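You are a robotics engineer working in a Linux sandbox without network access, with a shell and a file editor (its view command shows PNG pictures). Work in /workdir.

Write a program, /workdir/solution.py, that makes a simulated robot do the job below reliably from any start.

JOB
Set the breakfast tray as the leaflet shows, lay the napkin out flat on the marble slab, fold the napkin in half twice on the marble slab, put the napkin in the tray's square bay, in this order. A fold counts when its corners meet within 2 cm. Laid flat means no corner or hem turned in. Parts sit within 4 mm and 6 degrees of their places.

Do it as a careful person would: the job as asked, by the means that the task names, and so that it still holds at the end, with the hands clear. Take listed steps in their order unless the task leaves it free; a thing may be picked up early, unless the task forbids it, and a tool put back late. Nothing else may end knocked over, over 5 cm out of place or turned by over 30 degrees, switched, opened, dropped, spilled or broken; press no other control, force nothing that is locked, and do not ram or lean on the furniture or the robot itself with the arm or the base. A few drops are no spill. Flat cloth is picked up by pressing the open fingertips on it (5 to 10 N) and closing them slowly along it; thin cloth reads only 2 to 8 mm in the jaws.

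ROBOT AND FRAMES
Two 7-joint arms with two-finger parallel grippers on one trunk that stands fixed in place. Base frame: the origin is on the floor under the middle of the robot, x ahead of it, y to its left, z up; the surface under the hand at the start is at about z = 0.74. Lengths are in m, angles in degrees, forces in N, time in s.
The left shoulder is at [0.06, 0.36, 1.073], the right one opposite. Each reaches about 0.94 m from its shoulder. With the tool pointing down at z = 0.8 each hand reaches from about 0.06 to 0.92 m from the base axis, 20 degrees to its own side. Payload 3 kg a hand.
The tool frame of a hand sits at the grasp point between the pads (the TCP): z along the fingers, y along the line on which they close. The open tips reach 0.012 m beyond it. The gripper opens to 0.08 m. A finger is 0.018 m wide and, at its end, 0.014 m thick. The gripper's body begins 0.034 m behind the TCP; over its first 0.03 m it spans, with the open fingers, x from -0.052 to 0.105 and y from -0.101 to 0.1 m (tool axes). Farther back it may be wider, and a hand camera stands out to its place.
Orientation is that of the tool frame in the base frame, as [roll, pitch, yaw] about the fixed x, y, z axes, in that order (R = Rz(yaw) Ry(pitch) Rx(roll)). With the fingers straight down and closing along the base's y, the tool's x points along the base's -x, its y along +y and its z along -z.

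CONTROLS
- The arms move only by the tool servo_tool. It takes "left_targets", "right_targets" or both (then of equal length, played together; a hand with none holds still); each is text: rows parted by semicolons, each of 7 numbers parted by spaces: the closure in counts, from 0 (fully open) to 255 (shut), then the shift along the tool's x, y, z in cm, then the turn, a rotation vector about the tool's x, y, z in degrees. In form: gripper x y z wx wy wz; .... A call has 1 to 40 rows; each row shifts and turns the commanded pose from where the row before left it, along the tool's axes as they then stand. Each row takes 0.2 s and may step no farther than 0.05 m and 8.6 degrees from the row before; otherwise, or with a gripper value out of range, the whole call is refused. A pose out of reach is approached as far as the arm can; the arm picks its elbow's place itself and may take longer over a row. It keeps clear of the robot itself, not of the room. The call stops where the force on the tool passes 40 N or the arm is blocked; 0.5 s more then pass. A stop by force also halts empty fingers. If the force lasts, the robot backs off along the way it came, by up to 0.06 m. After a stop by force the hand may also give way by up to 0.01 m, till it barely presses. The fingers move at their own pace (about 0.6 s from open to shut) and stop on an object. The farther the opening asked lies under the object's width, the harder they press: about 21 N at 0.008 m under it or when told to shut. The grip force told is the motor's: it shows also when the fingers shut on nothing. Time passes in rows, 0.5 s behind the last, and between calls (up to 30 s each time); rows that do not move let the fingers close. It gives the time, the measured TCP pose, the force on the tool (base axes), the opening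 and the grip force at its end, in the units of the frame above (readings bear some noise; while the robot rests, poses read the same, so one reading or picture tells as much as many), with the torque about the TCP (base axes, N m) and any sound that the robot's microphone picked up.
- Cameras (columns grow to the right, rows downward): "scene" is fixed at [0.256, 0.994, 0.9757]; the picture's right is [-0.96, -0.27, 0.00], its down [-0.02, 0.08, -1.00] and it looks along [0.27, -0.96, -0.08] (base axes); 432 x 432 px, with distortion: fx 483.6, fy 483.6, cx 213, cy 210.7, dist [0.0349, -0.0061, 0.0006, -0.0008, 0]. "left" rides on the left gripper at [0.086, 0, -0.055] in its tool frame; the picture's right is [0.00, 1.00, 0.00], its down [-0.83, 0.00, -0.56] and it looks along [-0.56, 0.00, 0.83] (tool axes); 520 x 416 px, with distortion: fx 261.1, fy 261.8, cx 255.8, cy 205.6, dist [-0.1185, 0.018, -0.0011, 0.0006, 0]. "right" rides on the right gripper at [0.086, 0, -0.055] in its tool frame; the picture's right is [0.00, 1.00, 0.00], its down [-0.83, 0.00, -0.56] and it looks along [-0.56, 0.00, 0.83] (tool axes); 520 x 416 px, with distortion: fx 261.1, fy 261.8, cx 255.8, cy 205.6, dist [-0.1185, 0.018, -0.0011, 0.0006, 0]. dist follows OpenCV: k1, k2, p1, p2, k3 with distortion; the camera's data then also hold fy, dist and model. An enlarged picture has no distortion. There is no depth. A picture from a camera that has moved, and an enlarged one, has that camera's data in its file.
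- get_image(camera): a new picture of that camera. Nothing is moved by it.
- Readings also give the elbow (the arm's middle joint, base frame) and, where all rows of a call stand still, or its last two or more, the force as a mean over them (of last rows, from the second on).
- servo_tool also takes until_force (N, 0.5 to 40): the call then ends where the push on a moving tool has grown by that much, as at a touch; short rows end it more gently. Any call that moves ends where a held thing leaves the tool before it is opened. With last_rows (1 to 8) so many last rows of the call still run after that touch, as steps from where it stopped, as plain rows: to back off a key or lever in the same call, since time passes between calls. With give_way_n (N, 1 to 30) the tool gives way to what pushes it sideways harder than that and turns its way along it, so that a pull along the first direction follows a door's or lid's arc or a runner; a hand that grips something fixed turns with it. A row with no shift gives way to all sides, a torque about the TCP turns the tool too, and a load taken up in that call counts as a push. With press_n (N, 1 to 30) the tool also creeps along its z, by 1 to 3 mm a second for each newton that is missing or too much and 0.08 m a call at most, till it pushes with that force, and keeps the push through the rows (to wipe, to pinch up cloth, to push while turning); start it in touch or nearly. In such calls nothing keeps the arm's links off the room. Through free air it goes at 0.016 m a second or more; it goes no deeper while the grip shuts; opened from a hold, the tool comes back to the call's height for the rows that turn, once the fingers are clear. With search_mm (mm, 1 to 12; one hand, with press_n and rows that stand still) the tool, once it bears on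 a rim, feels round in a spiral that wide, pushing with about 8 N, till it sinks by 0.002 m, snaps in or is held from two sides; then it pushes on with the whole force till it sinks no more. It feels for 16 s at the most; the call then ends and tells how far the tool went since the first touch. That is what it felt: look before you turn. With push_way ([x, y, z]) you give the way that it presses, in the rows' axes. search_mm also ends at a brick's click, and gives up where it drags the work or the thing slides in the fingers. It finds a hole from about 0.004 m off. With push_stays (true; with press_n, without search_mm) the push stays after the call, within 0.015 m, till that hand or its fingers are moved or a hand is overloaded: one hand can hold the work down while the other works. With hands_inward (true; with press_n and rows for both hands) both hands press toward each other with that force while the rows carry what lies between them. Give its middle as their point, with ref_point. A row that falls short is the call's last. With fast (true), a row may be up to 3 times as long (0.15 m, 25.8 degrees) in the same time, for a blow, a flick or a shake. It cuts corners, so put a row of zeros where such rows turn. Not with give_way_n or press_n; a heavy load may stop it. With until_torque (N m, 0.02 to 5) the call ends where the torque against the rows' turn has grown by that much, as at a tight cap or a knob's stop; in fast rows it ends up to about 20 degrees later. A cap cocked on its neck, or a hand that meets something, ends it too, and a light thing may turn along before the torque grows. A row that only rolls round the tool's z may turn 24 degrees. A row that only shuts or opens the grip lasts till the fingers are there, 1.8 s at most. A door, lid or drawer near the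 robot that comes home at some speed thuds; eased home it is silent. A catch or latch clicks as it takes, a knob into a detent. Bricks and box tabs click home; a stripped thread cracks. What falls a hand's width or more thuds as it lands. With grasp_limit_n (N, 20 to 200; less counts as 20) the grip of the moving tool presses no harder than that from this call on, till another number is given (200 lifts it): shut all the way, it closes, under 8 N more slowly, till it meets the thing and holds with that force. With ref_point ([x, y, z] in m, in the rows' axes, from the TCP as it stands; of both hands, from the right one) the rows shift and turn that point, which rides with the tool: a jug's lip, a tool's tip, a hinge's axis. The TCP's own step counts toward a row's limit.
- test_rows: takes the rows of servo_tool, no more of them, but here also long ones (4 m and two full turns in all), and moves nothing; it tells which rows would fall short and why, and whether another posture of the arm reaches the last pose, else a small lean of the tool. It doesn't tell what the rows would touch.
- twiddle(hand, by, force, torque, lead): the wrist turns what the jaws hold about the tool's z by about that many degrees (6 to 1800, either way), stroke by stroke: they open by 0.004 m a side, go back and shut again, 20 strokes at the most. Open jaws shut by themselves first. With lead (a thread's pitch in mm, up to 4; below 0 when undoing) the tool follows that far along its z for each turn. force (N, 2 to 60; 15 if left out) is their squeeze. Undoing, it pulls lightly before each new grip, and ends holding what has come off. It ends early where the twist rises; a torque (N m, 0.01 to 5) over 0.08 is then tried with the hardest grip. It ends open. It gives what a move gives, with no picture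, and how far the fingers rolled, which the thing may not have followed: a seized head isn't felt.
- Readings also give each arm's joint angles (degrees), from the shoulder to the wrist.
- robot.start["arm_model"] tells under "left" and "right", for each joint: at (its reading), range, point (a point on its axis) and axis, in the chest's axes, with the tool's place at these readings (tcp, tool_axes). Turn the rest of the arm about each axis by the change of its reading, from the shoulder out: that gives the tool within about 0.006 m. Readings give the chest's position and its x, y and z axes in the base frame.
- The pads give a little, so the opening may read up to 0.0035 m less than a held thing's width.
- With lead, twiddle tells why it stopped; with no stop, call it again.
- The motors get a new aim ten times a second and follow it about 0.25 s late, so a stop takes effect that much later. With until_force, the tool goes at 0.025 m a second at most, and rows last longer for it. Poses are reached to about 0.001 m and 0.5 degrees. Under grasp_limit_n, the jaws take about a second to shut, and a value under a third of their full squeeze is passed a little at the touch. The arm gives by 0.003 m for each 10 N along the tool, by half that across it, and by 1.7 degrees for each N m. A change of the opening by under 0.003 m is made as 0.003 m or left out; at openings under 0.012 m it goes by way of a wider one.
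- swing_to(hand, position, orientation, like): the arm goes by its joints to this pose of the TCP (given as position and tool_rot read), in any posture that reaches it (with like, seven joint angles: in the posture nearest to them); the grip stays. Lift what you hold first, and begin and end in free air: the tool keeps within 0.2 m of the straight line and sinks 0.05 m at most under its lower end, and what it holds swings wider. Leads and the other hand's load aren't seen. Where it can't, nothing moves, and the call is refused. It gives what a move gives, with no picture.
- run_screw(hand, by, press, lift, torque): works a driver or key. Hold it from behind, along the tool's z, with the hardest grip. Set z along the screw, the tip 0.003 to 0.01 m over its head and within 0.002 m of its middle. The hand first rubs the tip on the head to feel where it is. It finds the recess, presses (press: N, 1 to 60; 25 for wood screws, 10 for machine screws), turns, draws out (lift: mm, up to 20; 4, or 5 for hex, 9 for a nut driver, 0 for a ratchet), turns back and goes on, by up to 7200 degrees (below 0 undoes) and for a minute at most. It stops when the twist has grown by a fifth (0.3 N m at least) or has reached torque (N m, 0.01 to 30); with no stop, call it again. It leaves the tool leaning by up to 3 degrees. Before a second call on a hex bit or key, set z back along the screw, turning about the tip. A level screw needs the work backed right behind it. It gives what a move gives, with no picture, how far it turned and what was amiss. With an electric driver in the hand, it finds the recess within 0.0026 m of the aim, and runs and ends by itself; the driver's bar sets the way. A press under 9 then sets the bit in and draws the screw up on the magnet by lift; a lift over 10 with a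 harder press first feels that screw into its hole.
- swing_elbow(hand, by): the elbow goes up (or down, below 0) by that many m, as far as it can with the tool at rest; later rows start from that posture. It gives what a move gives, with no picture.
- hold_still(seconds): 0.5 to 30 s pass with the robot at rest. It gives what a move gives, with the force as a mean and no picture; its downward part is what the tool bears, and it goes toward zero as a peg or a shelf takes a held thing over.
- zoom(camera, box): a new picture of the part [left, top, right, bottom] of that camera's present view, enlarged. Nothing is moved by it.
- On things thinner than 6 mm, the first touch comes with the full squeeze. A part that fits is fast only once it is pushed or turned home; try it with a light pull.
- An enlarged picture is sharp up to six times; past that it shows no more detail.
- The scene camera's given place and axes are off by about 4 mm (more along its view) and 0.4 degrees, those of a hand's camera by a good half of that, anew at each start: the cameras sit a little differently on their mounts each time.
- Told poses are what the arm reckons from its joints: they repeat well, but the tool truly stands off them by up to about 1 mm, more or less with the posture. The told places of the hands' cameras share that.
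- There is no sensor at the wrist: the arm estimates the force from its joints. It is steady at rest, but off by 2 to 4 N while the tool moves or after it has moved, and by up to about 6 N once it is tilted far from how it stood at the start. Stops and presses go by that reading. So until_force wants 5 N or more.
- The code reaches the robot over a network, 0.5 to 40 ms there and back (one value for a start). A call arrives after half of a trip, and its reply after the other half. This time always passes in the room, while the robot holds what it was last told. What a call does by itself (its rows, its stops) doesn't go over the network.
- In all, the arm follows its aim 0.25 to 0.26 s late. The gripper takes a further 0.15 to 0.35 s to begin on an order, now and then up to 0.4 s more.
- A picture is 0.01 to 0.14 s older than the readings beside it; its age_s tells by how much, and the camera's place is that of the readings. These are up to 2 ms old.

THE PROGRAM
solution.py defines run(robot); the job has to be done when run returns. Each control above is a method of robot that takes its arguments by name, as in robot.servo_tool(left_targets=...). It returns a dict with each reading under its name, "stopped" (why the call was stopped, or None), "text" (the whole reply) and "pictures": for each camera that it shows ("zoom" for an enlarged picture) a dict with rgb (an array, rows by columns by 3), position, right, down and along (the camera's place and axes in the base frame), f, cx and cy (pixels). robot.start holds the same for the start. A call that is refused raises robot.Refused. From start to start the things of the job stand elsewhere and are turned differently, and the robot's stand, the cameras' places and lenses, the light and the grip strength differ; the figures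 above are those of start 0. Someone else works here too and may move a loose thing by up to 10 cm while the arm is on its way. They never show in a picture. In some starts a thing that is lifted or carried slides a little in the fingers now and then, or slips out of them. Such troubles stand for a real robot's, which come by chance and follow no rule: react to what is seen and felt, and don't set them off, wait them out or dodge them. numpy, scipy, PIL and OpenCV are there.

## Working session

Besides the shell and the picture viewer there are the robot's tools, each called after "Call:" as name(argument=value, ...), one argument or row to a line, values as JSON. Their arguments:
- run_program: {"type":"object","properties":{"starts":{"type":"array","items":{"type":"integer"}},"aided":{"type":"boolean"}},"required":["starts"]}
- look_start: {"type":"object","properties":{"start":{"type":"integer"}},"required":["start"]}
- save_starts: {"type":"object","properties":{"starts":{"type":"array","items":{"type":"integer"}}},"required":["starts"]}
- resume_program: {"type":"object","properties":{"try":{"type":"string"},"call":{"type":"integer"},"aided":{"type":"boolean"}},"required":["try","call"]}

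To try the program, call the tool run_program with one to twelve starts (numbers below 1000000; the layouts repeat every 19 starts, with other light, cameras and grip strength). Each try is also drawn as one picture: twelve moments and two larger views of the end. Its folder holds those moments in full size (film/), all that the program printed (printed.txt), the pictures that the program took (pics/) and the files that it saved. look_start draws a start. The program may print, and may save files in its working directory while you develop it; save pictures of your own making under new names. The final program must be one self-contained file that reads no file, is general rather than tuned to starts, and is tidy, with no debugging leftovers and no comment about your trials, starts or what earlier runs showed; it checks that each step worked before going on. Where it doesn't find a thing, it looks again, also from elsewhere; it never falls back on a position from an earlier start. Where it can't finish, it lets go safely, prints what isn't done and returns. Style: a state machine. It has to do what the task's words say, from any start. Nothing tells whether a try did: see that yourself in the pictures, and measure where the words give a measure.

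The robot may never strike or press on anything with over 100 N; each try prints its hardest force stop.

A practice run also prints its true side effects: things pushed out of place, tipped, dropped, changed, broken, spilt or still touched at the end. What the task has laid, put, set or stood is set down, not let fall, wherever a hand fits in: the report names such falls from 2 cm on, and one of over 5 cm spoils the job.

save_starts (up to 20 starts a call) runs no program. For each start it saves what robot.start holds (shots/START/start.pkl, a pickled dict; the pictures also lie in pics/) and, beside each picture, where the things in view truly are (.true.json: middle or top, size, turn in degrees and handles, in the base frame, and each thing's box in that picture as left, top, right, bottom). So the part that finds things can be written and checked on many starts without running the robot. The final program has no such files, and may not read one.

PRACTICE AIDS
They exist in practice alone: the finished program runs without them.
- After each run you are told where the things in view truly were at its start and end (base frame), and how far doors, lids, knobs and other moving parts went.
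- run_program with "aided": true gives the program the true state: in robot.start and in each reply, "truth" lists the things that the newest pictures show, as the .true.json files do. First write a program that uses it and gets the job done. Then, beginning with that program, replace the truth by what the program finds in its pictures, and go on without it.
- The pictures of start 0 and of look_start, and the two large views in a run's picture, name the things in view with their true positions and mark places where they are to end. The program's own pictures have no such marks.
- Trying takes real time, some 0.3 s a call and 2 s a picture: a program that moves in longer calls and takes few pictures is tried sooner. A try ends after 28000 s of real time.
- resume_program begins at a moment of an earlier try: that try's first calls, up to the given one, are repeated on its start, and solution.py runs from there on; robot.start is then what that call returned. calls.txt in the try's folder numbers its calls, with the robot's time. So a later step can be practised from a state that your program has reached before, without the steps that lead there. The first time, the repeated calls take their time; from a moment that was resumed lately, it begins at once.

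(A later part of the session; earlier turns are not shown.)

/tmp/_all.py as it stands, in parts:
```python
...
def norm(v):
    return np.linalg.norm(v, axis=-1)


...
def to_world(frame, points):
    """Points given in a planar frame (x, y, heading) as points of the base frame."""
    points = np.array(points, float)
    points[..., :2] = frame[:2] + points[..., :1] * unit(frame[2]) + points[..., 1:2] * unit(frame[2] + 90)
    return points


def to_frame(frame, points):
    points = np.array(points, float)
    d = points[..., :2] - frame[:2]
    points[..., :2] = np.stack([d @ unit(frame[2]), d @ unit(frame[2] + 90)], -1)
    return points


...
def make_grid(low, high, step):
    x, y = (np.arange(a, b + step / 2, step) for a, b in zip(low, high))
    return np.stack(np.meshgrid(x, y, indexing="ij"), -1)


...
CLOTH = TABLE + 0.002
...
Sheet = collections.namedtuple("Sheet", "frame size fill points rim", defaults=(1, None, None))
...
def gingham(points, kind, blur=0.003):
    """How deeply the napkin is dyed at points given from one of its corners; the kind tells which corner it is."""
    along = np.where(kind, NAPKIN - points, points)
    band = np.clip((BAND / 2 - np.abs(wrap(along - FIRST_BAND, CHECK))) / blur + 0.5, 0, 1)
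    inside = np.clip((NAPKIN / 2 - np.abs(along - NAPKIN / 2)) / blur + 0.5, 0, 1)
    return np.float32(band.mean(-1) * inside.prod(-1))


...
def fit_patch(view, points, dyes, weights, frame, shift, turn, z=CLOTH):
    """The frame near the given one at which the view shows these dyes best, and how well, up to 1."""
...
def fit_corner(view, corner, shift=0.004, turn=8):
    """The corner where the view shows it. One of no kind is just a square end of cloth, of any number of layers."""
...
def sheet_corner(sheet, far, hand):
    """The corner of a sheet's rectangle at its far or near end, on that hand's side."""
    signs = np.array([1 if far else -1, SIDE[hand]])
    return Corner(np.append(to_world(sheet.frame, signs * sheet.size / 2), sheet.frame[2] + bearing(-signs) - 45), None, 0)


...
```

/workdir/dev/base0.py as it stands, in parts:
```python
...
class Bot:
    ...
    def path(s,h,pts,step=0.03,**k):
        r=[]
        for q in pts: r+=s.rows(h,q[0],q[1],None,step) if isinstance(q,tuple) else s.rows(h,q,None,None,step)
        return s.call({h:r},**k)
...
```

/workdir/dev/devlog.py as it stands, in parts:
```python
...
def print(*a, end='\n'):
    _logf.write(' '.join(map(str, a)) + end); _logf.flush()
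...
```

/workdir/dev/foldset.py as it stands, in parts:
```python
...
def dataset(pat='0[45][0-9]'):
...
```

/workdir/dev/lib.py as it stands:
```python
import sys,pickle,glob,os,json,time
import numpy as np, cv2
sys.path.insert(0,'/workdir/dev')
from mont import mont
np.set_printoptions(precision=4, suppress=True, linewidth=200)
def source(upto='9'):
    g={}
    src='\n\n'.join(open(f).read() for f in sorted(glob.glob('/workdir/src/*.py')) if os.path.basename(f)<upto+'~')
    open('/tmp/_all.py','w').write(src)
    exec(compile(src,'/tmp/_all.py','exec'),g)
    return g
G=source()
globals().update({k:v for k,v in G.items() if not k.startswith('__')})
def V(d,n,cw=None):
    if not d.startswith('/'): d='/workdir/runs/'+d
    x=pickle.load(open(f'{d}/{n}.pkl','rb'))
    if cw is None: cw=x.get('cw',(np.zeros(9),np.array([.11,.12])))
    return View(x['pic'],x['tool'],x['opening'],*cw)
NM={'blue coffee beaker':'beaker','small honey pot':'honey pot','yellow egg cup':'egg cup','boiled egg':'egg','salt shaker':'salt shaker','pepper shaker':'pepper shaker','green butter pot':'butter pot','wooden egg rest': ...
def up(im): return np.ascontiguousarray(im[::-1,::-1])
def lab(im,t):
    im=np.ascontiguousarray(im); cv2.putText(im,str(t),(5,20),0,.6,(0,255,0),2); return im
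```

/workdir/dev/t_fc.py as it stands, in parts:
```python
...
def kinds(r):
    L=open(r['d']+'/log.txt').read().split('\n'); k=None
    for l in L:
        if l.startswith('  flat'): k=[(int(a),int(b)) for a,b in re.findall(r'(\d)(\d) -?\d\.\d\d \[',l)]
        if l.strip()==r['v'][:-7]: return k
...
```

```bash
cd /workdir && cat src/90_job.py
```

```text
# ---------------------------------------------------------------- the job

class State(enum.Enum):
    LOOK_ROUND = "finding the slab, the tray and the leaflet"
    CALIBRATE = "calibrating the hand cameras"
    FIND_PARTS = "finding the parts"
    SET_PART = "seating a part"
    RIGHT_PART = "standing a fallen part up"
    FREE_PART = "putting a held part aside"
    CHECK_TRAY = "checking the tray"
    READ_NAPKIN = "looking at the napkin"
    SPREAD = "laying the napkin flat"
    SMOOTH = "smoothing the napkin's corners"
    TURN = "turning the napkin on the slab"
    HANG_OUT = "hanging the napkin out from a hem"
    MIDDLE = "sliding the napkin onto the slab"
    OFFER = "sliding the napkin to the table's edge"
    FOLD = "folding the napkin"
    STOW = "putting the napkin in the bay"
    CENTRE = "centring the napkin in the bay"
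    FREE_NAPKIN = "letting go of the napkin"
    LAST_CHECK = "checking the finished tray"
    DONE = "done"


class Job:
    """The state machine. The step of each state gives the next state, or raises Trouble."""

    OUTLOOKS = ((0.56, -0.1), (0.5, -0.22), (0.62, 0.0))
    CALIBRATION_VIEWS = (((-0.05, 0.4, 20, 8), (-0.05, 0.3, 100, 25), (-0.08, 0.36, 170, 10), (-0.02, 0.27, 60, 15)),
                         ((0.04, 0.3, 0, 15), (-0.12, 0.28, 140, 15), (0.0, 0.34, -30, 20)))

    def __init__(self, robot):
        self.cell = Cell(robot)
        self.arms, self.room = self.cell.arms, self.cell.room
        self.setter, self.napkin = TraySetter(self.cell), NapkinHandler(self.cell)
        self.righter = Righter(self.setter)
        self.visits, self.tries = collections.Counter(), collections.Counter()
        self.outlook, self.stowed = [], False
        # For each state: its step, the state that follows a trouble, and how often it may be entered.
        self.states = {
            State.LOOK_ROUND: (self.look_round, State.LOOK_ROUND, len(self.OUTLOOKS)),
            State.CALIBRATE: (self.calibrate_cameras, State.CALIBRATE, 2),
            State.FIND_PARTS: (self.find_parts, State.FIND_PARTS, 16),
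            State.SET_PART: (self.set_part, State.FREE_PART, 30),
            State.RIGHT_PART: (self.right_part, State.FREE_PART, 16),
            State.FREE_PART: (self.free_part, State.FREE_PART, 14),
            State.CHECK_TRAY: (self.check_tray, State.CHECK_TRAY, 18),
            State.READ_NAPKIN: (self.read_napkin, State.FREE_NAPKIN, 120),
            State.SPREAD: (self.spread, State.FREE_NAPKIN, 24),
            State.SMOOTH: (self.smooth, State.FREE_NAPKIN, 24),
            State.TURN: (self.turn, State.FREE_NAPKIN, 24),
            State.HANG_OUT: (self.hang_out, State.FREE_NAPKIN, 12),
            State.MIDDLE: (self.slide_to_middle, State.FREE_NAPKIN, 12),
            State.OFFER: (self.offer, State.FREE_NAPKIN, 30),
            State.FOLD: (self.fold, State.FREE_NAPKIN, 12),
            State.STOW: (self.stow, State.FREE_NAPKIN, 6),
            State.CENTRE: (self.centre, State.FREE_NAPKIN, 5),
            State.FREE_NAPKIN: (self.free_napkin, State.FREE_NAPKIN, 16),
            State.LAST_CHECK: (self.last_check, State.LAST_CHECK, 3),
        }

    def run(self):
        state = State.LOOK_ROUND
        while state is not State.DONE:
            step, after_trouble, most = self.states[state]
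            self.visits[state] += 1
            if NO_TRAY and self.arms.reading["clock"] > 850: return print("Gave up: time")  #dev
            if self.visits[state] > most:
                return self.give_up(state)
            print("==", state.name, self.arms.reading["clock"])  #dev
            try:
                before = state  #dev
                state = step()
                watch(self, before)  #dev
            except (Trouble, self.arms.robot.Refused) as trouble:
                print(f"Trouble while {state.value}: {trouble}.")
                state = after_trouble
        print("The tray is set, and the napkin lies folded in its bay.")

    def give_up(self, state):
        """Sets down what is held, takes the hands clear and says what is not done."""
        for free in (self.setter.free_hands, self.napkin.free_hands, self.clear_hands) if self.room.relief else ():
            with contextlib.suppress(Trouble, self.arms.robot.Refused):
                free()
        undone = [f"seat the {name}" for name in ORDER if name not in self.setter.seated]
        if not self.stowed:
            undone += ["lay the napkin flat and fold it once", "fold it a second time", "put it in the bay"][self.napkin.folds or 0:]
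        print(f"Gave up {state.value}. Not done: {', '.join(undone) or 'the last check'}.")

    def clear_hands(self):
        for hand in HANDS:
            self.cell.park(hand)

    # the room

    def look_round(self):
        arms, room = self.arms, self.room
        arms.move_both({hand: [at_height(arms.aim[hand], 1.08), Cell.parking(hand)] for hand in HANDS})
        arms.move("right", viewpoint(self.OUTLOOKS[self.visits[State.LOOK_ROUND] - 1], 0.5, 0, 16), settle=2)
        views = self.outlook
        views.append(arms.look("right"))
        room.slab, slab_score = fit_outline(views, slab_edges(), np.array([0.57, 0.0, 0.0]), 0.2, 6)
        room.tray, tray_score = fit_outline(views, tray_edges(0.015), np.append(room.on_slab(0, -0.35), 0), 0.12, 30)
        arms.move("right", viewpoint(room.on_slab(0.02, 0), 0.45, 10, 30), settle=2)
        views.append(arms.look("right"))
        room.leaflet, leaflet_score = fit_outline(views, leaflet_edges(), np.append(room.on_slab(0.16, 0), 0), 0.14, 15)
        print("slab", room.slab, slab_score, room.tray, tray_score, room.leaflet, leaflet_score)  #dev
        _SC["S"] = room.slab  #dev
        if slab_score < 0.15 or min(tray_score, leaflet_score) < 0.28:
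            raise Trouble("they do not all show")
        room.chart()
        return State.CALIBRATE

    def calibrate_camera(self, hand):
        """Finds how that camera sits on its mount, and its colour cast. Gives the views that were taken for it."""
        grid, views = to_world(self.room.slab * [1, 1, 0], make_grid((-0.2, -0.22), (0.12, 0.22), 0.001)), []
        for spots in self.CALIBRATION_VIEWS:
            views += self.cell.views(hand, *[(x, 0, far, -SIDE[hand] * yaw, slant) for x, far, yaw, slant in spots])
            correction = calibrate(views, grid) if views else None
            if correction is not None:
                self.arms.correction[hand], self.arms.white[hand] = correction, marble_tint(views, grid[::4, ::4])
                print("calib", hand, len(views), correction, self.arms.white[hand])  #dev
                return views
        raise Trouble(f"the {hand} camera's views of the slab do not agree")

    def calibrate_cameras(self):
        room, views = self.room, self.outlook
        above = self.calibrate_camera("right")[0]
        for view in views:
            view.correct(self.arms.correction["right"])
        room.slab = fit_outline(views, slab_edges(), room.slab, 0.012, 1)[0]
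        room.tray = fit_outline(views, tray_edges(0.008), room.tray, 0.012, 2)[0]
        room.leaflet = fit_outline(views, leaflet_edges(), room.leaflet, 0.012, 2)[0]
        sheet = find_sheet(above, self.napkin.ground(), 0)
        if sheet:
            room.napkin = sheet.points
        room.chart()
        self.calibrate_camera("left")
        return State.FIND_PARTS

    # the tray

    def find_parts(self):
        self.setter.survey()
        if NO_TRAY: sweep(self); self.setter.check_tray = lambda: 0; self.setter.seated = list(ORDER); return self.turn_to_napkin()  #dev
        return State.SET_PART

    def next_part(self):
        return next((name for name in ORDER if name not in self.setter.seated), None)

    def set_part(self):
        name = self.next_part()
        if name is None:
            return State.CHECK_TRAY
        if name in self.room.parts and name in self.setter.doubted:
            return State.RIGHT_PART
        print(name)  #dev
        self.setter.set_part(name)
        return State.SET_PART

    def right_part(self):
        self.righter.right(self.next_part())
        return State.SET_PART

    def free_part(self):
        self.setter.free_hands()
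        return State.CHECK_TRAY

    def check_tray(self):
        self.setter.check_tray()
        return self.turn_to_napkin() if len(self.setter.seated) == len(ORDER) else State.FIND_PARTS

    # the napkin

    def turn_to_napkin(self):
        self.room.napkin = np.zeros((0, 2))
        self.room.chart()
        return State.READ_NAPKIN

    def read_napkin(self):
        """Sees how the napkin lies, which tells whether the last step worked and what comes next."""
        napkin = self.napkin
        napkin.survey()
        if napkin.follows_end():
            if not napkin.overhangs(0.001 * max(self.tries[State.OFFER] - 2, 0)):
                return State.OFFER
            self.tries[State.OFFER] = 0
            return {None: State.HANG_OUT, 0: State.FOLD, 1: State.FOLD, 2: State.STOW}[napkin.folds]
        if napkin.folds == 2 and napkin.near_bay():
            if not napkin.in_bay() and self.visits[State.CENTRE] < 3:
                return State.CENTRE
            return State.LAST_CHECK if napkin.in_bay() and napkin.corners_meet(0.008) else State.SPREAD
        if self.tries[State.MIDDLE] > 2:
            return State.SPREAD
        if napkin.reaches_edge() and napkin.sheet.fill > 0.8:
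            return State.MIDDLE
        if not (napkin.folds and napkin.has_size(napkin.folds) and napkin.corners_meet()):
            napkin.folds = None
            if not (self.tries[State.SMOOTH] and napkin.lies_flat()):
                if napkin.is_narrow() and not self.tries[State.TURN]:
                    return State.TURN
                if napkin.has_size(0) and self.tries[State.SMOOTH] < 2:
                    return State.SMOOTH
                return State.OFFER if not self.tries[State.HANG_OUT] and napkin.find_hem() else State.SPREAD
            if not napkin.on_slab() and not self.tries[State.MIDDLE]:
                return State.MIDDLE
            napkin.folds = 0
        napkin.note_near_end()
        return State.OFFER

    def spread(self):
        """Spreads the napkin with both hands. One that lies folded, or will not open, is shaken out with one."""
        for state in (State.SMOOTH, State.MIDDLE, State.TURN, State.HANG_OUT, State.OFFER):
            self.tries[state] = 0
        sheet = self.napkin.sheet
        folded = sheet.fill > 0.86 and sheet.size.min() < 0.19
        self.napkin.spread(one_handed=folded or (self.visits[State.SPREAD] % 4 == 0 and sheet.fill < 0.8))
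        return State.READ_NAPKIN

    def smooth(self):
        self.tries[State.SMOOTH] += 1
        self.napkin.smooth_corners(again=self.tries[State.SMOOTH] > 1)
        return State.READ_NAPKIN

    def turn(self):
        self.tries[State.TURN] += 1
        self.napkin.turn_side_near()
        return State.READ_NAPKIN

    def hang_out(self):
        self.tries[State.SMOOTH] = self.tries[State.MIDDLE] = 0
        self.tries[State.HANG_OUT] += 1
        self.napkin.hang_out()
        return State.READ_NAPKIN

    def slide_to_middle(self):
        self.tries[State.MIDDLE] += 1
        self.napkin.slide_to_middle()
        return State.READ_NAPKIN

    def offer(self):
        self.tries[State.OFFER] += 1
        self.napkin.offer()
        return State.READ_NAPKIN

    def fold(self):
        self.tries[State.MIDDLE] = 0
        self.napkin.fold()
        return State.READ_NAPKIN

    def stow(self):
        self.setter.find_tray()
        self.room.chart()
        self.napkin.stow()
        return State.READ_NAPKIN

    def centre(self):
        self.napkin.centre_in_bay()
        return State.READ_NAPKIN

    def free_napkin(self):
        self.napkin.free_hands()
        return State.READ_NAPKIN

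    def last_check(self):
        self.stowed = True
        self.setter.check_tray()
        if len(self.setter.seated) < len(ORDER):
            return State.FIND_PARTS
        self.clear_hands()
        return State.DONE


def run(robot):
    Job(robot).run()
```

```bash
cd /workdir && sed -n 310,442p src/70_napkin.py
```

```text
        first = pose(start, floor + TIP, yaw - turn / 2)
        arms.set_opening(hand, 0.07)
        if not self.cell.travel(hand, at_height(first, HOVER)):
            raise Trouble("the hand cannot get over the napkin")
        self.touch(hand, first)
        z = arms.aim[hand][2]
        stopped = arms.move(hand, pose(via, z, first[3]), pose(beyond, z, yaw + turn / 2), step=0.008, turn=4, press_n=4, settle=1)
        arms.aim[hand] = arms.measured(hand)
        print("  slide", stopped, arms.aim[hand])  #dev
        arms.move(hand, at_height(arms.aim[hand], HOVER), step=0.02)
        self.heading += goal[2] - start[2]

    def slide_to_middle(self):
        """Slides the napkin onto the slab, as near to its middle as the leaflet allows.

        The fingers take it by the part that goes ahead, for cloth that is pushed buckles.
        """
        sheet = self.sheet
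        goal = self.place(min(self.leaflet_foot() - 0.006, 0.14) - sheet.size[0] / 2, self.line)
        lead = unit(bearing(to_frame(sheet.frame, goal[:2]))) * np.maximum(sheet.size / 2 - 0.06, 0)
        self.slide(*(np.append(to_world(frame, lead), frame[2]) for frame in (sheet.frame, goal)))

    def turn_side_near(self):
        """Turns a napkin that has a side hem turned in, so that the other side faces the robot."""
        sheet = self.sheet
        side = max(HANDS, key=lambda hand: sum(self.open_corner(far, hand).score for far in (False, True)))
        half_turn = np.array([0, 0, 45 * SIDE[side]])
        self.drag(sheet.frame - half_turn, self.place(TABLE_EDGE + 0.03 + sheet.size[1] / 2, self.line) + half_turn, 0.13)
        self.heading = self.room.slab[2]

    def drag(self, start, goal, half):
        """Presses the fingers of both hands on the napkin, on either side of one frame, and draws it to the other."""
        arms, turn = self.arms, goal[2] - start[2]
        way = paths(*(side_by_side(frame, TIP + 0.003 * (self.folds or 0), half)
                      for frame in np.linspace(start, goal, 2 + int(abs(turn) / 15))))
        for hand in ("right", "left"):
            first, *rest = way[hand]
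            arms.set_opening(hand, 0.02)
            with self.cell.keeping_off(OTHER[hand]):
                if not self.cell.travel(hand, at_height(first, HOVER)):
                    raise Trouble(f"the {hand} hand cannot get over the napkin")
            self.touch(hand, first)
            lag = 0.0015 * unit(bearing(rest[-1] - first))
            way[hand] = [at_height(shifted(p, *lag), arms.aim[hand][2]) for p in rest]
        stopped = arms.move_both(way, step=0.008, turn=4, press_n=4, settle=1)
        arms.aim = {hand: arms.measured(hand) for hand in HANDS}
        print("  drag", stopped, *[(arms.aim[h] - way[h][-1])[:3] * 1000 for h in HANDS], arms.force("left"), arms.force("right"))  #dev
        arms.move_both({hand: [at_height(arms.aim[hand], HOVER)] for hand in HANDS}, step=0.02)
        self.heading += turn

    def offer(self):
        """Slides the napkin till the noted end sticks out over the table's edge: by its middle where it has to be turned.

        An end that droops cannot be pushed back. So a turn stops short, and what is too far out is first pulled well in.
        """
        too_far = self.excess_overhang().max() > 0.005
        end, self.end = self.end, None
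        goal, half = self.place(self.brink, self.line), max(end.width / 2 - 0.035, 0.065)
        if self.folds == 2 or abs(wrap(goal[2] - end.frame[2])) > 40:
            goal = ahead(goal, 0.007 * (self.folds != 2))
            self.slide(*(ahead(frame, FOLDED_SIZE[self.folds][0] / 2) for frame in (end.frame, goal)))
        else:
            goal, behind = (ahead(goal, 0.025), 0.2) if too_far else (goal, 0.055)
            self.drag(ahead(end.frame, behind), ahead(goal, behind), half)
        self.end = end._replace(frame=goal)

    def under_end(self, hands, lean, out, z, opening=OPEN):
        """The poses at the noted end that have the lower fingertips that far out from the table's edge and that far over it."""
        places = self.end_places(*((0.022, 0.012) if self.folds == 1 else (0.016 if len(hands) == 2 else self.end.width / 2,) * 2))
        leaning = side_by_side(self.place(0, self.line), 0, (places["left"] - places["right"])[1] / 2, lean)
        poses = {}
        for hand in hands:
            _, across, along = axes(leaning[hand]).T
            tip = lift(self.room.on_slab(TABLE_EDGE - out, places[hand][1]), TABLE + z)
            poses[hand] = np.append(tip + SIDE[hand] * opening / 2 * across - TIP * along, leaning[hand][3:])
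        return poses

    def scoop(self, hands):
        """Gets a finger of each hand under the overhanging end, lifts that on it and shuts the jaws on it."""
        arms, folds = self.arms, self.folds or 0
        depth, height = 0.028 - 0.003 * folds, 0.007 + 0.005 * folds
        way = ((0.042, 0.02), (0.019, -depth), (0.007, -depth), (0.007, -0.004), (0.002, height))
        for hand in hands:
            ready = self.place(max(-0.17, READY_X - self.room.slab[0]), self.line)
            arms.swing(hand, side_by_side(ready, READY_Z, 0.16, SCOOP_LEANS[0])[hand], -120)
            arms.set_opening(hand, OPEN)
        for lean in SCOOP_LEANS:
            stages = [self.under_end(hands, lean, *place) for place in way]
            if arms.reaches(paths(stages[0], self.under_end(hands, lean, 0.024, -depth - 0.005))):
                break
        stopped = arms.move_both(paths(stages[0]), step=0.03) or arms.move_both(paths(*stages[1:]), step=0.006, settle=1)
        print("  joints", lean, *[arms.reading[hand + "_joint angles"] for hand in hands], stopped)  #dev
        snap(arms.robot, "under")  #dev
        if stopped or arms.move_fingers(self.under_end(hands, lean, *way[-1], 0), 0, 18):
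            raise Trouble("the fingers did not get under the napkin")
        intool(self, "shut")  #dev
        [fingers(self, hand, "shut") for hand in hands]  #dev
        bunched = folds < 2 and max(arms.opening(hand) for hand in hands) > 0.007
        self.regripping = not self.regripping and (bunched or (folds == 1 and arms.opening("left") < TWO_LAYERS))
        if self.regripping or not all(self.holds(hand) for hand in hands):
            arms.move_fingers(stages[-1], OPEN, 10)
            arms.move_both(paths(*stages[::-1]), step=0.01)
            raise Trouble("the napkin's end was not well caught")

    def lift_end(self, x, z):
        """Lifts the noted end by both sides to that place and draws it taut.

        Gives the line between the hands, how far left of the end's middle that is, and half of their span.
        """
        arms, end = self.arms, self.end
        self.scoop(("right", "left"))
        self.end, self.folds = None, None
        middle, half = (arms.aim["left"] + arms.aim["right"])[:2] / 2, self.half_span()
        line, aside = to_frame(self.room.slab, middle)[1], to_frame(end.frame, middle)[1]
        self.carry(paths(side_by_side(self.place(-0.215, line), 0.08, half, CARRY_LEAN),
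                         side_by_side(self.place(x, line), z, half, CARRY_LEAN)), step=0.02, settle=2)
        arms.move_both(paths(side_by_side(self.place(x, line), z, half + 0.013, CARRY_LEAN)), step=0.0015, until_force=5)
        print("  taut", half, self.half_span(), end.width, aside, arms.force("left"), arms.force("right"))  #dev
        intool(self, "taut")  #dev
        return line, aside, self.half_span() - 0.0015

    # laying it flat

    def take(self, hand, grip, yaw):
        """Takes the napkin by a corner, where a close look shows that, or by a place on its rim, each time deeper in."""
        self.missed.append(grip.frame[:2])
        print("  take", hand, grip)  #dev
        way, pitch = self.hover(hand, grip, yaw)
        for depth in (0.0, 0.008, 0.016):
            if grip.kind:
                view = self.arms.look(hand)
                grip, depth = fit_corner(view, grip, 0.024, 12), 0.0
                note(view, [grip])  #dev
```

```bash
cd /workdir && cat src/60_cloth.py && cat dev/foldset.py dev/t_fc.py dev/inhand.py
```

```text
# ---------------------------------------------------------------- finding the napkin

NAPKIN = 0.32
CHECK, BAND, FIRST_BAND = 0.0333, 0.0148, 0.002
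CLOTH = TABLE + 0.002
DEEP_SHADE = 1.25
KINDS = ((0, 0), (1, 0), (1, 1), (0, 1))

Corner = collections.namedtuple("Corner", "frame kind score")
Sheet = collections.namedtuple("Sheet", "frame size fill points rim", defaults=(1, None, None))
End = collections.namedtuple("End", "frame width points dyes")


def gingham(points, kind, blur=0.003):
    """How deeply the napkin is dyed at points given from one of its corners; the kind tells which corner it is."""
    along = np.where(kind, NAPKIN - points, points)
    band = np.clip((BAND / 2 - np.abs(wrap(along - FIRST_BAND, CHECK))) / blur + 0.5, 0, 1)
    inside = np.clip((NAPKIN / 2 - np.abs(along - NAPKIN / 2)) / blur + 0.5, 0, 1)
    return np.float32(band.mean(-1) * inside.prod(-1))


def dye_at(view, points, z=CLOTH):
    """What a view shows at these points: 0 for cream or no cloth, 0.5 for pink, 1 for red; and which are in sight."""
    tones, seen = view.tones_at(lift(points, z))
    return np.float32(np.interp(redness(tones), (0.05, 0.13, 0.35, 0.65), (0, 0.5, 0.5, 1))), seen


def corner_weight(points):
    """How much each point about a corner counts: the cloth by its tip, and more so the bare ground beside it."""
    beyond, within = norm(np.minimum(points, 0)), norm(np.maximum(points, 0))
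    ground = (beyond > 0.003) & (beyond < 0.019) & (within < 0.05)
    return np.float32(np.where(ground, 4.0, (beyond <= 0.003) & (within < 0.062)))


def fit_patch(view, points, dyes, weights, frame, shift, turn, z=CLOTH):
    """The frame near the given one at which the view shows these dyes best, and how well, up to 1."""
    step, swivel = min(0.003, shift / 2), np.degrees(1.3 / norm(points).max())
    frames = frames_around(frame, (shift, shift, turn), (step, step, swivel * step))
    while True:
        forward, left = (unit(frames[:, None, 2] + angle) for angle in (0, 90))
        shown, seen = dye_at(view, frames[:, None, :2] + points[:, :1] * forward + points[:, 1:] * left, z)
        misfit = np.where(seen, (np.minimum(shown, dyes.max()) - dyes) ** 2, 0.04)
        scores = 1 - misfit @ weights / weights.sum() / 0.07
        frame = frames[scores.argmax()]
        if step < 0.0006:
            return frame, scores.max()
        step /= 2.5
        steps = np.array([step, step, swivel * step])
        frames = frames_around(frame, 2 * steps, steps)


def fit_corner(view, corner, shift=0.004, turn=8):
    """The corner where the view shows it. One of no kind is just a square end of cloth, of any number of layers."""
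    points = make_grid((-0.018, -0.018), (0.068, 0.068), 0.003).reshape(-1, 2)
    points = points[corner_weight(points) > 0]
    weights = corner_weight(points)
    if corner.kind:
        dyes = gingham(points, corner.kind)
    else:
        dyes = np.float32(0.5 * np.clip(points / 0.003 + 0.5, 0, 1).prod(-1))
        weights = np.where(weights > 1, weights, 0.5)
    frame, score = fit_patch(view, points, dyes, weights, corner.frame, shift, turn)
    return Corner(frame, corner.kind, score)


def layer_shift(view, corner):
    """How far the top layer's corner lies within the outline of a folded napkin, told by the place of its checks.

    Endless where the checks do not run on evenly from there, as where a flap lies on them.
    """
    outline = fit_corner(view, corner._replace(kind=None), 0.012, 6).frame
    tip, face = (make_grid((0.004, 0.004), (side, side), side / 25).reshape(-1, 2) for side in (0.075, 0.135))
    guess = np.append(to_world(outline, (0.014, 0.014)), outline[2])
    frame, _ = fit_patch(view, tip, gingham(tip, corner.kind), np.ones(len(tip)), guess, 0.015, 8, CLOTH + 0.004)
    _, evenness = fit_patch(view, face, gingham(face, corner.kind, 0.005), np.ones(len(face)), frame, 0.004, 4, CLOTH + 0.004)
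    print("  even", round(evenness, 2))  #dev
    return to_frame(outline, frame[:2]).max() if evenness > 0.45 else np.inf


def sheet_corner(sheet, far, hand):
    """The corner of a sheet's rectangle at its far or near end, on that hand's side."""
    signs = np.array([1 if far else -1, SIDE[hand]])
    return Corner(np.append(to_world(sheet.frame, signs * sheet.size / 2), sheet.frame[2] + bearing(-signs) - 45), None, 0)


def find_sheet(view, grid, heading):
    """The ground that the napkin covers, with the rectangle round it, turned nearest to that heading; or None."""
    step = norm(grid[1, 0] - grid[0, 0])
    shown, seen = dye_at(view, grid)
    dyed, light = (shown > 0.25) & seen, view.tones_at(lift(grid, CLOTH))[0][..., 2]
    if dyed.any():
        dyed &= light > np.median(light[dyed]) - DEEP_SHADE
    dyed = cv2.morphologyEx(np.uint8(dyed), cv2.MORPH_OPEN, np.ones((3, 3)))
    reach = round(0.02 / step)
    disc = cv2.getStructuringElement(cv2.MORPH_ELLIPSE, (2 * reach + 1,) * 2)
    labels, count = ndimage.label(cv2.morphologyEx(np.pad(dyed, reach + 1), cv2.MORPH_CLOSE, disc))
    if not count:
        return None
    covered = ndimage.binary_fill_holes(labels == 1 + np.bincount(labels.ravel())[1:].argmax())
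    covered = covered[reach + 1:-reach - 1, reach + 1:-reach - 1]
    points = grid[covered]
    if len(points) * step ** 2 < 0.004:
        return None
    rim = max(cv2.findContours(np.uint8(covered), cv2.RETR_EXTERNAL, cv2.CHAIN_APPROX_NONE)[0], key=len)[::6, 0]
    middle, _, angle = cv2.minAreaRect(np.float32(points))
    frame = np.array([*middle, heading + wrap(angle - heading, 90)])
    size = np.ptp(to_frame(frame, points), axis=0)
    return Sheet(frame, size, len(points) * step ** 2 / np.prod(size + step / 2), points, grid[rim[:, 1], rim[:, 0]])


def end_between(view, left, right, z):
    """The end of the napkin between two places, with the checks behind it, by which it is known again."""
    frame, width = np.append((left + right) / 2, bearing(left - right) - 90), norm(left - right)
    points = make_grid((0.035, -width / 2 - 0.012), (0.115, width / 2 + 0.012), 0.005).reshape(-1, 2)
    return End(frame, width, points, dye_at(view, to_world(frame, points), z)[0])


def follow_end(view, end, z):
    """That end where the view shows it, near where it should be; or None."""
    frame, score = fit_patch(view, end.points, end.dyes, np.ones(len(end.points)), end.frame, 0.012, 5, z)
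    print("  follow", (frame - end.frame) * [1000, 1000, 1], round(score, 2))  #dev
    return end._replace(frame=frame) if score > 0.7 else None


def find_corners(view, low, high):
    """The corners of the napkin that lie open on bare ground within these bounds, the plainest first."""
    grid, around = make_grid(low - 0.072, high + 0.072, 0.002), make_grid((-0.072, -0.072), (0.072, 0.072), 0.002)
    shown, seen = dye_at(view, grid)
    plan = np.float32(np.where(seen, shown, 0.2))
    choices = [(heading, kind) for heading in np.arange(0, 360, 7.5) for kind in KINDS]
    misfits = []
    for heading, kind in choices:
        points = to_frame(np.array([0, 0, heading]), around)
        weights = corner_weight(points)
        misfits.append(cv2.matchTemplate(plan, gingham(points, kind, 0.005), cv2.TM_SQDIFF,
                                         mask=np.sqrt(weights / weights.sum())))
    least, choice = np.min(misfits, 0), np.argmin(misfits, 0)
    corners = []
    for i, j in np.argwhere((least == ndimage.minimum_filter(least, 21)) & (least < 0.04)):
        heading, kind = choices[choice[i, j]]
        corners.append(fit_corner(view, Corner(np.append(grid[i + 36, j + 36], heading), kind, 0)))
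    return sorted(corners, key=lambda corner: -corner.score)


def find_grips(view, sheet):
    """The places to take the napkin by: its open corners, and places on its rim, scored by how like a corner they are."""
    corners = find_corners(view, sheet.points.min(0) - 0.02, sheet.points.max(0) + 0.02)
    grips = [corner for corner in corners if corner.score > 0.9]
    around = [sheet.points[norm(sheet.points - place) < 0.045] for place in sheet.rim]
    usual = np.percentile([len(points) for points in around], 70)
    for place, points in zip(sheet.rim, around):
        likeness = max([0.5] + [c.score - norm(c.frame[:2] - place) for c in corners if norm(c.frame[:2] - place) < 0.03])
        if all(norm(grip.frame[:2] - place) > 0.04 for grip in grips if grip.kind):
            inward = bearing(points.mean(0) - place)
            grips.append(Corner(np.append(place - 0.005 * unit(inward), inward - 45), None,
                                likeness - 0.75 * max(len(points) / usual - 0.6, 0)))
    return sorted(grips, key=lambda grip: -grip.score)
import sys; sys.path.insert(0,'/workdir/dev')
from clib import *
import re, ast
def dataset(pat='0[45][0-9]'):
    out=[]
    for d in sorted(glob.glob(f'/workdir/runs/{pat}_start*')):
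        if not os.path.exists(d+'/log.txt') or d.split('/')[-1][:3]<'049': continue
        L=open(d+'/log.txt').read().split('\n'); T=None; S=None
        for i,l in enumerate(L):
            if l.startswith('slab'): S=np.array([float(x) for x in re.search(r'\[(.*?)\]',l).group(1).split()])
            m=re.match(r'NAP (\w+) (\[\[.*\]\])',l)
            if m: tag=m.group(1); T=np.array(ast.literal_eval(m.group(2)))
            m=re.match(r'  (v\d+) *$',l)
            if m and T is not None and os.path.exists(f'{d}/{m.group(1)}_survey.pkl') and L[i+1].startswith('  sheet (') and tag[-1] in '12':
                sh=[float(x) for x in re.findall(r'-?\d+\.\d*(?:e-?\d+)?',L[i+1].replace('float64',''))]
                out.append(dict(d=d,v=m.group(1)+'_survey',tag=tag,T=T,S=S,sheet=sh))
    return out
if __name__=='__main__':
    for r in dataset():
        if r['tag'][:4] in('FOLD','STOW'):
            T=r['T']; p=sorted((norm(T[i]-T[j])*1000,norm((T[i]-T[j])[:2])*1000) for i in range(4) for j in range(i))
            print(r['d'][-12:],r['v'],r['tag'],['%.0f/%.0f'%x for x in (p[:2] if r['tag'][-1]=='1' else p[-1:])],np.round(np.array(r['sheet'][3:5])*1000),r['sheet'][5])
import sys; sys.path.insert(0,'/workdir/dev')
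from foldset import *
def kinds(r):
    L=open(r['d']+'/log.txt').read().split('\n'); k=None
    for l in L:
        if l.startswith('  flat'): k=[(int(a),int(b)) for a,b in re.findall(r'(\d)(\d) -?\d\.\d\d \[',l)]
        if l.strip()==r['v'][:-7]: return k
def print_fit(v,g,kind,z):
    pts=make_grid((.004,.004),(.075,.075),.003).reshape(-1,2)
    f,s=fit_patch(v,pts,gingham(pts,kind),np.ones(len(pts)),np.append(to_world(g.frame,(.014,.014)),g.frame[2]),.015,8,z)
    return f,s
if __name__=='__main__':
  for r in dataset():
    if r['tag'] in ('FOLD1','FOLD2','STOW2') and r['tag']==sys.argv[1]:
        v=V(r['d'],r['v']); S=r['S']; sh=r['sheet']; T=r['T']; k=kinds(r)
        if r['tag']=='FOLD1': sheet=Sheet(np.append(to_world(S,sh[:2]),sh[2]+90),np.array(sh[3:5][::-1])); todo=[('left',k[0]),('right',k[1])]
        elif r['tag']=='FOLD2': sheet=Sheet(np.append(to_world(S,sh[:2]),sh[2]),np.array(sh[3:5])); todo=[('left',(k[0][0],1-k[0][1])[::-1])]
        else: sheet=Sheet(np.append(to_world(S,sh[:2]),sh[2]+90),np.array(sh[3:5][::-1])); todo=[('left',(k[0][0],1-k[0][1])[::-1])]
        out=[]
        for h,kd in todo:
            g=sheet_corner(sheet,True,h)
            c=fit_corner(v,g._replace(kind=kd[::-1]),.014,8)
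            o=fit_corner(v,g,.012,6)
            f,s=print_fit(v,o,kd[::-1],.746)
            near=T[np.argsort(norm(T[:,:2]-g.frame[:2]))[:2 if r['tag']=='FOLD1' else 4]]
            D=near[:,None]-near
            out.append('%s gap %3.0f/%3.0f score %.2f out %.2f print %.2f off %-11s'%(h[0],norm(D).max()*1000,norm(D[...,:2]).max()*1000,c.score,o.score,s,np.round(to_frame(o.frame,f[:2])*1000)))
        print(r['d'][-12:],' | '.join(out),np.round(sheet.size*1000))
import sys; sys.path.insert(0,'/workdir/dev')
from clib import *
import re
def cases(runs,fold):
    for d in sorted(x for a in runs for x in glob.glob('/workdir/runs/%s*'%a)):
        try: L=open(d+'/log.txt').read().split('\n')
        except OSError: continue
        for i,l in enumerate(L):
            if l.startswith('== FOLD '):
                blk=[]
                for x in L[i+1:]:
                    if x.startswith('=='): break
                    blk.append(x)
                T={}
                for x in blk:
                    m=re.match(r'NAP (\S+) (\[\[.*\]\])',x)
                    if m: T.setdefault(m[1],np.array(eval(m[2])))
                if 'FOLD%d'%fold not in T: continue
                vs=[x.split()[0] for x in blk if re.match(r'  v\d+',x)]
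                files={}
                for v in vs:
                    f=glob.glob(f'{d}/{v}_*.pkl')
                    if f: files.setdefault(f[0].split('_')[-1][:-4],[]).append(os.path.basename(f[0])[:-4])
                yield d,T,files,blk
if __name__=='__main__':
    ims=[]
    for d,T,files,blk in cases(sys.argv[4:],int(sys.argv[3])):
        for tag in sys.argv[2].split(','):
            v=V(d,files[tag][tag=='shut']); im=np.ascontiguousarray(v.rgb.copy())
            if tag!='shut': im=cv2.resize(im[130:,100:420],None,fx=1.6,fy=1.6,interpolation=cv2.INTER_CUBIC)
            for p in v.project(T[tag]):
                if tag!='shut': p=(p-[100,130])*1.6
                cv2.circle(im,tuple(int(x) for x in p),3,(0,255,255),-1)
            ims.append(lab(cv2.resize(im,(512,456)),d[-12:]+tag))
    mont(ims,int(sys.argv[1]),'/workdir/view/a.png')
```

```bash
cd /workdir && cat dev/clib.py | head -40; cat > dev/t_fc2.py <<'EOF'
import sys; sys.path.insert(0,'/workdir/dev')
from foldset import *
from t_fc import kinds
import pickle
out=[]
for r in dataset():
    if r['tag'] not in ('FOLD1','FOLD2','STOW2') or r['d'].split('/')[-1][:3]<'052': continue
    v=V(r['d'],r['v']); S=r['S']; sh=r['sheet']; T=r['T']; k=kinds(r)
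    if k is None: continue
    sheet=Sheet(np.append(to_world(S,sh[:2]),sh[2]),np.array(sh[3:5]))
    if r['tag']=='FOLD1':
        sheet=Sheet(sheet.frame+[0,0,90],sheet.size[::-1]); tops=[sheet_corner(sheet,True,h)._replace(kind=kd[::-1]) for h,kd in (('left',k[0]),('right',k[1]))]
    else:
        tops=[sheet_corner(sheet,True,'left')._replace(kind=(k[0][0],1-k[0][1]))]
    res=[]
    for top in tops:
        outline=fit_corner(v,top._replace(kind=None),.012,6).frame
        tip,face=(make_grid((0.004, 0.004), (side, side), side / 25).reshape(-1, 2) for side in (0.075, 0.135))
        frame,_=fit_patch(v,tip,gingham(tip,top.kind),np.ones(len(tip)),np.append(to_world(outline,(.0105,.0105)),outline[2]),.0155,8,CLOTH+.004)
        _,ev=fit_patch(v,face,gingham(face,top.kind,.005),np.ones(len(face)),frame,.004,4,CLOTH+.004)
        near=T[np.argsort(norm(T[:,:2]-top.frame[:2]))[:2 if r['tag']=='FOLD1' else 4]]
        D=near[:,None]-near
        res.append((norm(D).max()*1000,norm(D[...,:2]).max()*1000,to_frame(outline,frame[:2])*1000,ev,fit_corner(v,top,.014,8).score))
    out.append((r['d'][-12:],r['tag'],res,(sheet.size*1000)))
    print(r['d'][-12:],r['tag'],' | '.join('gap %3.0f/%3.0f off %4.0f %4.0f ev %.2f tip %.2f'%(a,b,*c,d,e) for a,b,c,d,e in res),np.round(sheet.size*1000),flush=True)
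pickle.dump(out,open('/workdir/dev/fc2.pkl','wb'))
EOF
time python3 dev/t_fc2.py > view/fc2.txt; grep FOLD1 view/fc2.txt
```

```text
import sys; sys.path.insert(0,'/workdir/dev')
from lib import *
def P(f,white=(.11,.12)):
    pic=json.load(open(f+'.json')); pic['rgb']=cv2.imread(f+'.png')[...,::-1]
    return View(pic,pose((0,0),3,0),.08,np.zeros(9),np.array(white))
def plan(v,c,half=.27,res=.0012,corners=(),pts=(),z=.742,txt=''):
    g=make_grid(np.array(c[:2])-half,np.array(c[:2])+half,res)[::-1,::-1]
    im=np.ascontiguousarray(v.sample(v.rgb,v.project(lift(g,z))))
    px=lambda p:(int(round((g[0,0,1]-p[1])/res)),int(round((g[0,0,0]-p[0])/res)))
    for k in corners:
        a,b,d=to_world(k.frame,[[.05,0],[0,0],[0,.05]])
        col=(0,255,0) if k.score>.7 else (0,128,255)
        cv2.line(im,px(a),px(b),col,1);cv2.line(im,px(b),px(d),col,1); cv2.putText(im,'%d%d %.2f'%(*k.kind,k.score),px(b),0,.45,col,1)
    for p in pts: cv2.circle(im,px(p),3,(255,255,0),1)
    return lab(im,txt)
053_start191 FOLD1 gap  13/ 12 off    1    6 ev 0.88 tip 0.89 | gap   3/  3 off    1   -2 ev 0.92 tip 0.96 [162. 335.]
053_start192 FOLD1 gap  22/ 20 off    5    6 ev 0.89 tip 0.92 | gap  10/ 10 off   -1    5 ev 0.86 tip 0.97 [168. 333.]
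053_start193 FOLD1 gap  12/ 12 off    5    5 ev 0.81 tip 0.82 | gap  15/ 12 off    2    5 ev 0.89 tip 0.94 [166. 331.]
053_start194 FOLD1 gap  12/ 10 off    5    6 ev 0.90 tip 0.94 | gap  10/ 10 off    1    1 ev 0.91 tip 0.96 [165. 329.]
053_start195 FOLD1 gap   7/  1 off    6    5 ev 0.91 tip 0.96 | gap   4/  4 off    2    3 ev 0.93 tip 0.97 [164. 329.]
053_start196 FOLD1 gap   5/  4 off    3    5 ev 0.86 tip 0.95 | gap   5/  5 off    3    4 ev 0.88 tip 0.89 [166. 330.]
053_start197 FOLD1 gap   6/  6 off    1    7 ev 0.83 tip 0.93 | gap   3/  1 off   -1    4 ev 0.93 tip 0.97 [162. 332.]
053_start198 FOLD1 gap  17/ 16 off    5    5 ev 0.87 tip 0.88 | gap  15/ 15 off    4    8 ev 0.94 tip 0.86 [166. 334.]
053_start200 FOLD1 gap  24/ 23 off    1    3 ev 0.84 tip 0.94 | gap  13/  7 off    3    5 ev 0.92 tip 0.93 [165. 332.]
053_start201 FOLD1 gap  24/ 23 off   -0    8 ev 0.84 tip 0.69 | gap  25/ 25 off   23    3 ev 0.82 tip 0.69 [163. 335.]
053_start205 FOLD1 gap  20/ 18 off    6    6 ev 0.84 tip 0.88 | gap   6/  6 off    1    3 ev 0.92 tip 0.97 [165. 334.]
054_start190 FOLD1 gap  11/ 11 off   -0   12 ev 0.88 tip 0.75 | gap   4/  4 off    1    2 ev 0.86 tip 0.84 [165. 334.]
054_start191 FOLD1 gap   9/  5 off    5    6 ev 0.88 tip 0.92 | gap   8/  8 off    1    3 ev 0.92 tip 0.97 [165. 331.]
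054_start192 FOLD1 gap   5/  4 off    4    7 ev 0.79 tip 0.86 | gap   6/  6 off   -1    5 ev 0.87 tip 0.96 [162. 334.]
054_start193 FOLD1 gap   3/  3 off    4    5 ev 0.83 tip 0.92 | gap   7/  7 off    2    4 ev 0.90 tip 0.92 [164. 330.]
054_start194 FOLD1 gap  14/  5 off    4    5 ev 0.88 tip 0.95 | gap   2/  2 off    3    3 ev 0.91 tip 0.94 [164. 329.]
054_start199 FOLD1 gap   4/  4 off    5    4 ev 0.86 tip 0.91 | gap   7/  7 off    3    6 ev 0.89 tip 0.84 [161. 330.]
054_start200 FOLD1 gap   9/  6 off    2    6 ev 0.91 tip 0.96 | gap   3/  3 off    3    5 ev 0.92 tip 0.95 [164. 330.]
054_start202 FOLD1 gap  24/ 24 off   26    8 ev 0.91 tip 0.77 | gap  19/ 19 off    2   29 ev 0.91 tip 0.79 [174. 328.]
054_start205 FOLD1 gap  13/ 13 off   -0    8 ev 0.86 tip 0.86 | gap   5/  4 off    3    0 ev 0.91 tip 0.95 [164. 334.]
054_start207 FOLD1 gap  16/ 11 off    1    6 ev 0.87 tip 0.87 | gap   5/  5 off    5    4 ev 0.88 tip 0.80 [166. 334.]
054_start208 FOLD1 gap   5/  2 off    1    5 ev 0.87 tip 0.93 | gap  28/ 26 off   -0    9 ev 0.92 tip 0.55 [165. 333.]
056_start190 FOLD1 gap  11/  9 off    4    3 ev 0.86 tip 0.95 | gap  11/ 10 off    0   10 ev 0.91 tip 0.87 [163. 332.]
056_start194 FOLD1 gap  12/  4 off    5    5 ev 0.92 tip 0.94 | gap  12/ 11 off    1    5 ev 0.90 tip 0.91 [165. 331.]
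056_start194 FOLD1 gap  16/ 15 off    2    5 ev 0.89 tip 0.88 | gap  21/ 21 off    9    1 ev 0.91 tip 0.73 [166. 336.]
056_start195 FOLD1 gap   6/  4 off    2    6 ev 0.85 tip 0.96 | gap   5/  4 off   -0    6 ev 0.91 tip 0.95 [165. 332.]
056_start196 FOLD1 gap  10/  9 off    6    3 ev 0.85 tip 0.94 | gap   4/  3 off    2    4 ev 0.90 tip 0.95 [165. 332.]
056_start196 FOLD1 gap   9/  5 off   -0    4 ev 0.88 tip 0.96 | gap  10/ 10 off    3   -1 ev 0.90 tip 0.94 [161. 338.]
056_start197 FOLD1 gap   8/  7 off    1    6 ev 0.89 tip 0.95 | gap   3/  2 off   -1    5 ev 0.95 tip 0.97 [163. 330.]
056_start198 FOLD1 gap   9/  8 off    3    7 ev 0.85 tip 0.92 | gap   2/  2 off    2    2 ev 0.90 tip 0.95 [163. 332.]
056_start201 FOLD1 gap  16/ 11 off    1    4 ev 0.78 tip 0.93 | gap  18/ 18 off    1    4 ev 0.90 tip 0.93 [164. 335.]
056_start201 FOLD1 gap   8/  8 off    5    5 ev 0.80 tip 0.76 | gap   9/  7 off    4    2 ev 0.82 tip 0.92 [165. 332.]
056_start202 FOLD1 gap   9/  9 off   -0    7 ev 0.90 tip 0.93 | gap  14/ 14 off    1    5 ev 0.79 tip 0.78 [164. 330.]
056_start204 FOLD1 gap   5/  4 off    2    5 ev 0.92 tip 0.95 | gap   7/  7 off    1    4 ev 0.90 tip 0.96 [164. 329.]
056_start206 FOLD1 gap  11/  7 off    2    5 ev 0.89 tip 0.95 | gap   6/  6 off    1    2 ev 0.90 tip 0.95 [163. 330.]
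056_start208 FOLD1 gap   6/  4 off    0    4 ev 0.84 tip 0.94 | gap  19/ 17 off   -0    3 ev 0.88 tip 0.86 [163. 330.]
057_start190 FOLD1 gap   5/  4 off    1    5 ev 0.91 tip 0.97 | gap   5/  4 off    3    0 ev 0.94 tip 0.94 [164. 333.]
057_start192 FOLD1 gap  10/  5 off    5    5 ev 0.88 tip 0.92 | gap   3/  3 off    1    4 ev 0.91 tip 0.96 [165. 332.]
057_start195 FOLD1 gap  10/  9 off    2    2 ev 0.89 tip 0.96 | gap   9/  8 off    2    0 ev 0.89 tip 0.95 [163. 336.]
057_start196 FOLD1 gap   3/  2 off    2    6 ev 0.86 tip 0.94 | gap   2/  1 off    3    5 ev 0.92 tip 0.95 [163. 330.]
057_start198 FOLD1 gap  12/ 12 off    4    6 ev 0.87 tip 0.91 | gap  11/  9 off    4    6 ev 0.93 tip 0.86 [165. 332.]
057_start201 FOLD1 gap  13/ 11 off   -1    1 ev 0.84 tip 0.93 | gap  12/ 12 off    2    1 ev 0.91 tip 0.97 [162. 338.]
057_start202 FOLD1 gap   1/  1 off    1    6 ev 0.88 tip 0.94 | gap   5/  5 off    2    1 ev 0.90 tip 0.96 [162. 331.]
057_start203 FOLD1 gap  25/ 24 off   29    2 ev 0.78 tip 0.77 | gap  14/ 14 off    2    2 ev 0.91 tip 0.97 [161. 335.]
057_start203 FOLD1 gap  14/ 14 off   13    1 ev 0.83 tip 0.80 | gap  17/  9 off    3    6 ev 0.89 tip 0.93 [165. 333.]
057_start205 FOLD1 gap   6/  6 off    2    0 ev 0.87 tip 0.95 | gap  19/ 16 off    3    2 ev 0.95 tip 0.92 [162. 334.]
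057_start206 FOLD1 gap  11/  8 off    6    4 ev 0.90 tip 0.95 | gap   5/  5 off    1    3 ev 0.93 tip 0.97 [164. 329.]
057_start207 FOLD1 gap  25/ 12 off   -1    8 ev 0.81 tip 0.81 | gap  11/ 11 off    5    1 ev 0.83 tip 0.90 [164. 330.]
057_start208 FOLD1 gap   8/  8 off    3    5 ev 0.82 tip 0.90 | gap  11/ 11 off    3    1 ev 0.83 tip 0.91 [164. 329.]
058_start190 FOLD1 gap  19/ 14 off    1    5 ev 0.85 tip 0.91 | gap  11/ 11 off    2    2 ev 0.91 tip 0.97 [163. 335.]
058_start191 FOLD1 gap   2/  2 off    3    3 ev 0.85 tip 0.94 | gap   1/  1 off    1    3 ev 0.93 tip 0.97 [160. 330.]
058_start194 FOLD1 gap  15/  5 off    5    4 ev 0.90 tip 0.96 | gap  14/ 14 off    2    1 ev 0.84 tip 0.93 [164. 330.]
058_start195 FOLD1 gap   6/  6 off    4    5 ev 0.89 tip 0.93 | gap  14/  1 off    2    3 ev 0.92 tip 0.95 [166. 330.]
058_start196 FOLD1 gap   6/  5 off    2    4 ev 0.83 tip 0.94 | gap   1/  1 off    2    3 ev 0.91 tip 0.96 [164. 331.]
058_start200 FOLD1 gap   7/  6 off    6    4 ev 0.92 tip 0.97 | gap   5/  5 off    3    4 ev 0.95 tip 0.94 [164. 330.]
058_start201 FOLD1 gap   8/  8 off    4    1 ev 0.79 tip 0.87 | gap  14/  9 off    4    5 ev 0.90 tip 0.92 [163. 330.]
058_start203 FOLD1 gap  10/  8 off    2    3 ev 0.83 tip 0.92 | gap   9/  9 off    9    0 ev 0.93 tip 0.80 [161. 333.]
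058_start205 FOLD1 gap  16/ 12 off    4    6 ev 0.84 tip 0.88 | gap   2/  2 off    1    2 ev 0.90 tip 0.97 [164. 333.]
058_start207 FOLD1 gap   7/  3 off    3    6 ev 0.85 tip 0.94 | gap   5/  5 off    1    3 ev 0.91 tip 0.96 [162. 330.]
058_start208 FOLD1 gap   4/  4 off    1    1 ev 0.88 tip 0.94 | gap   8/  8 off    8   -4 ev 0.89 tip 0.95 [160. 332.]
real	0m50.610s
user	1m7.055s
sys	0m6.304s
```

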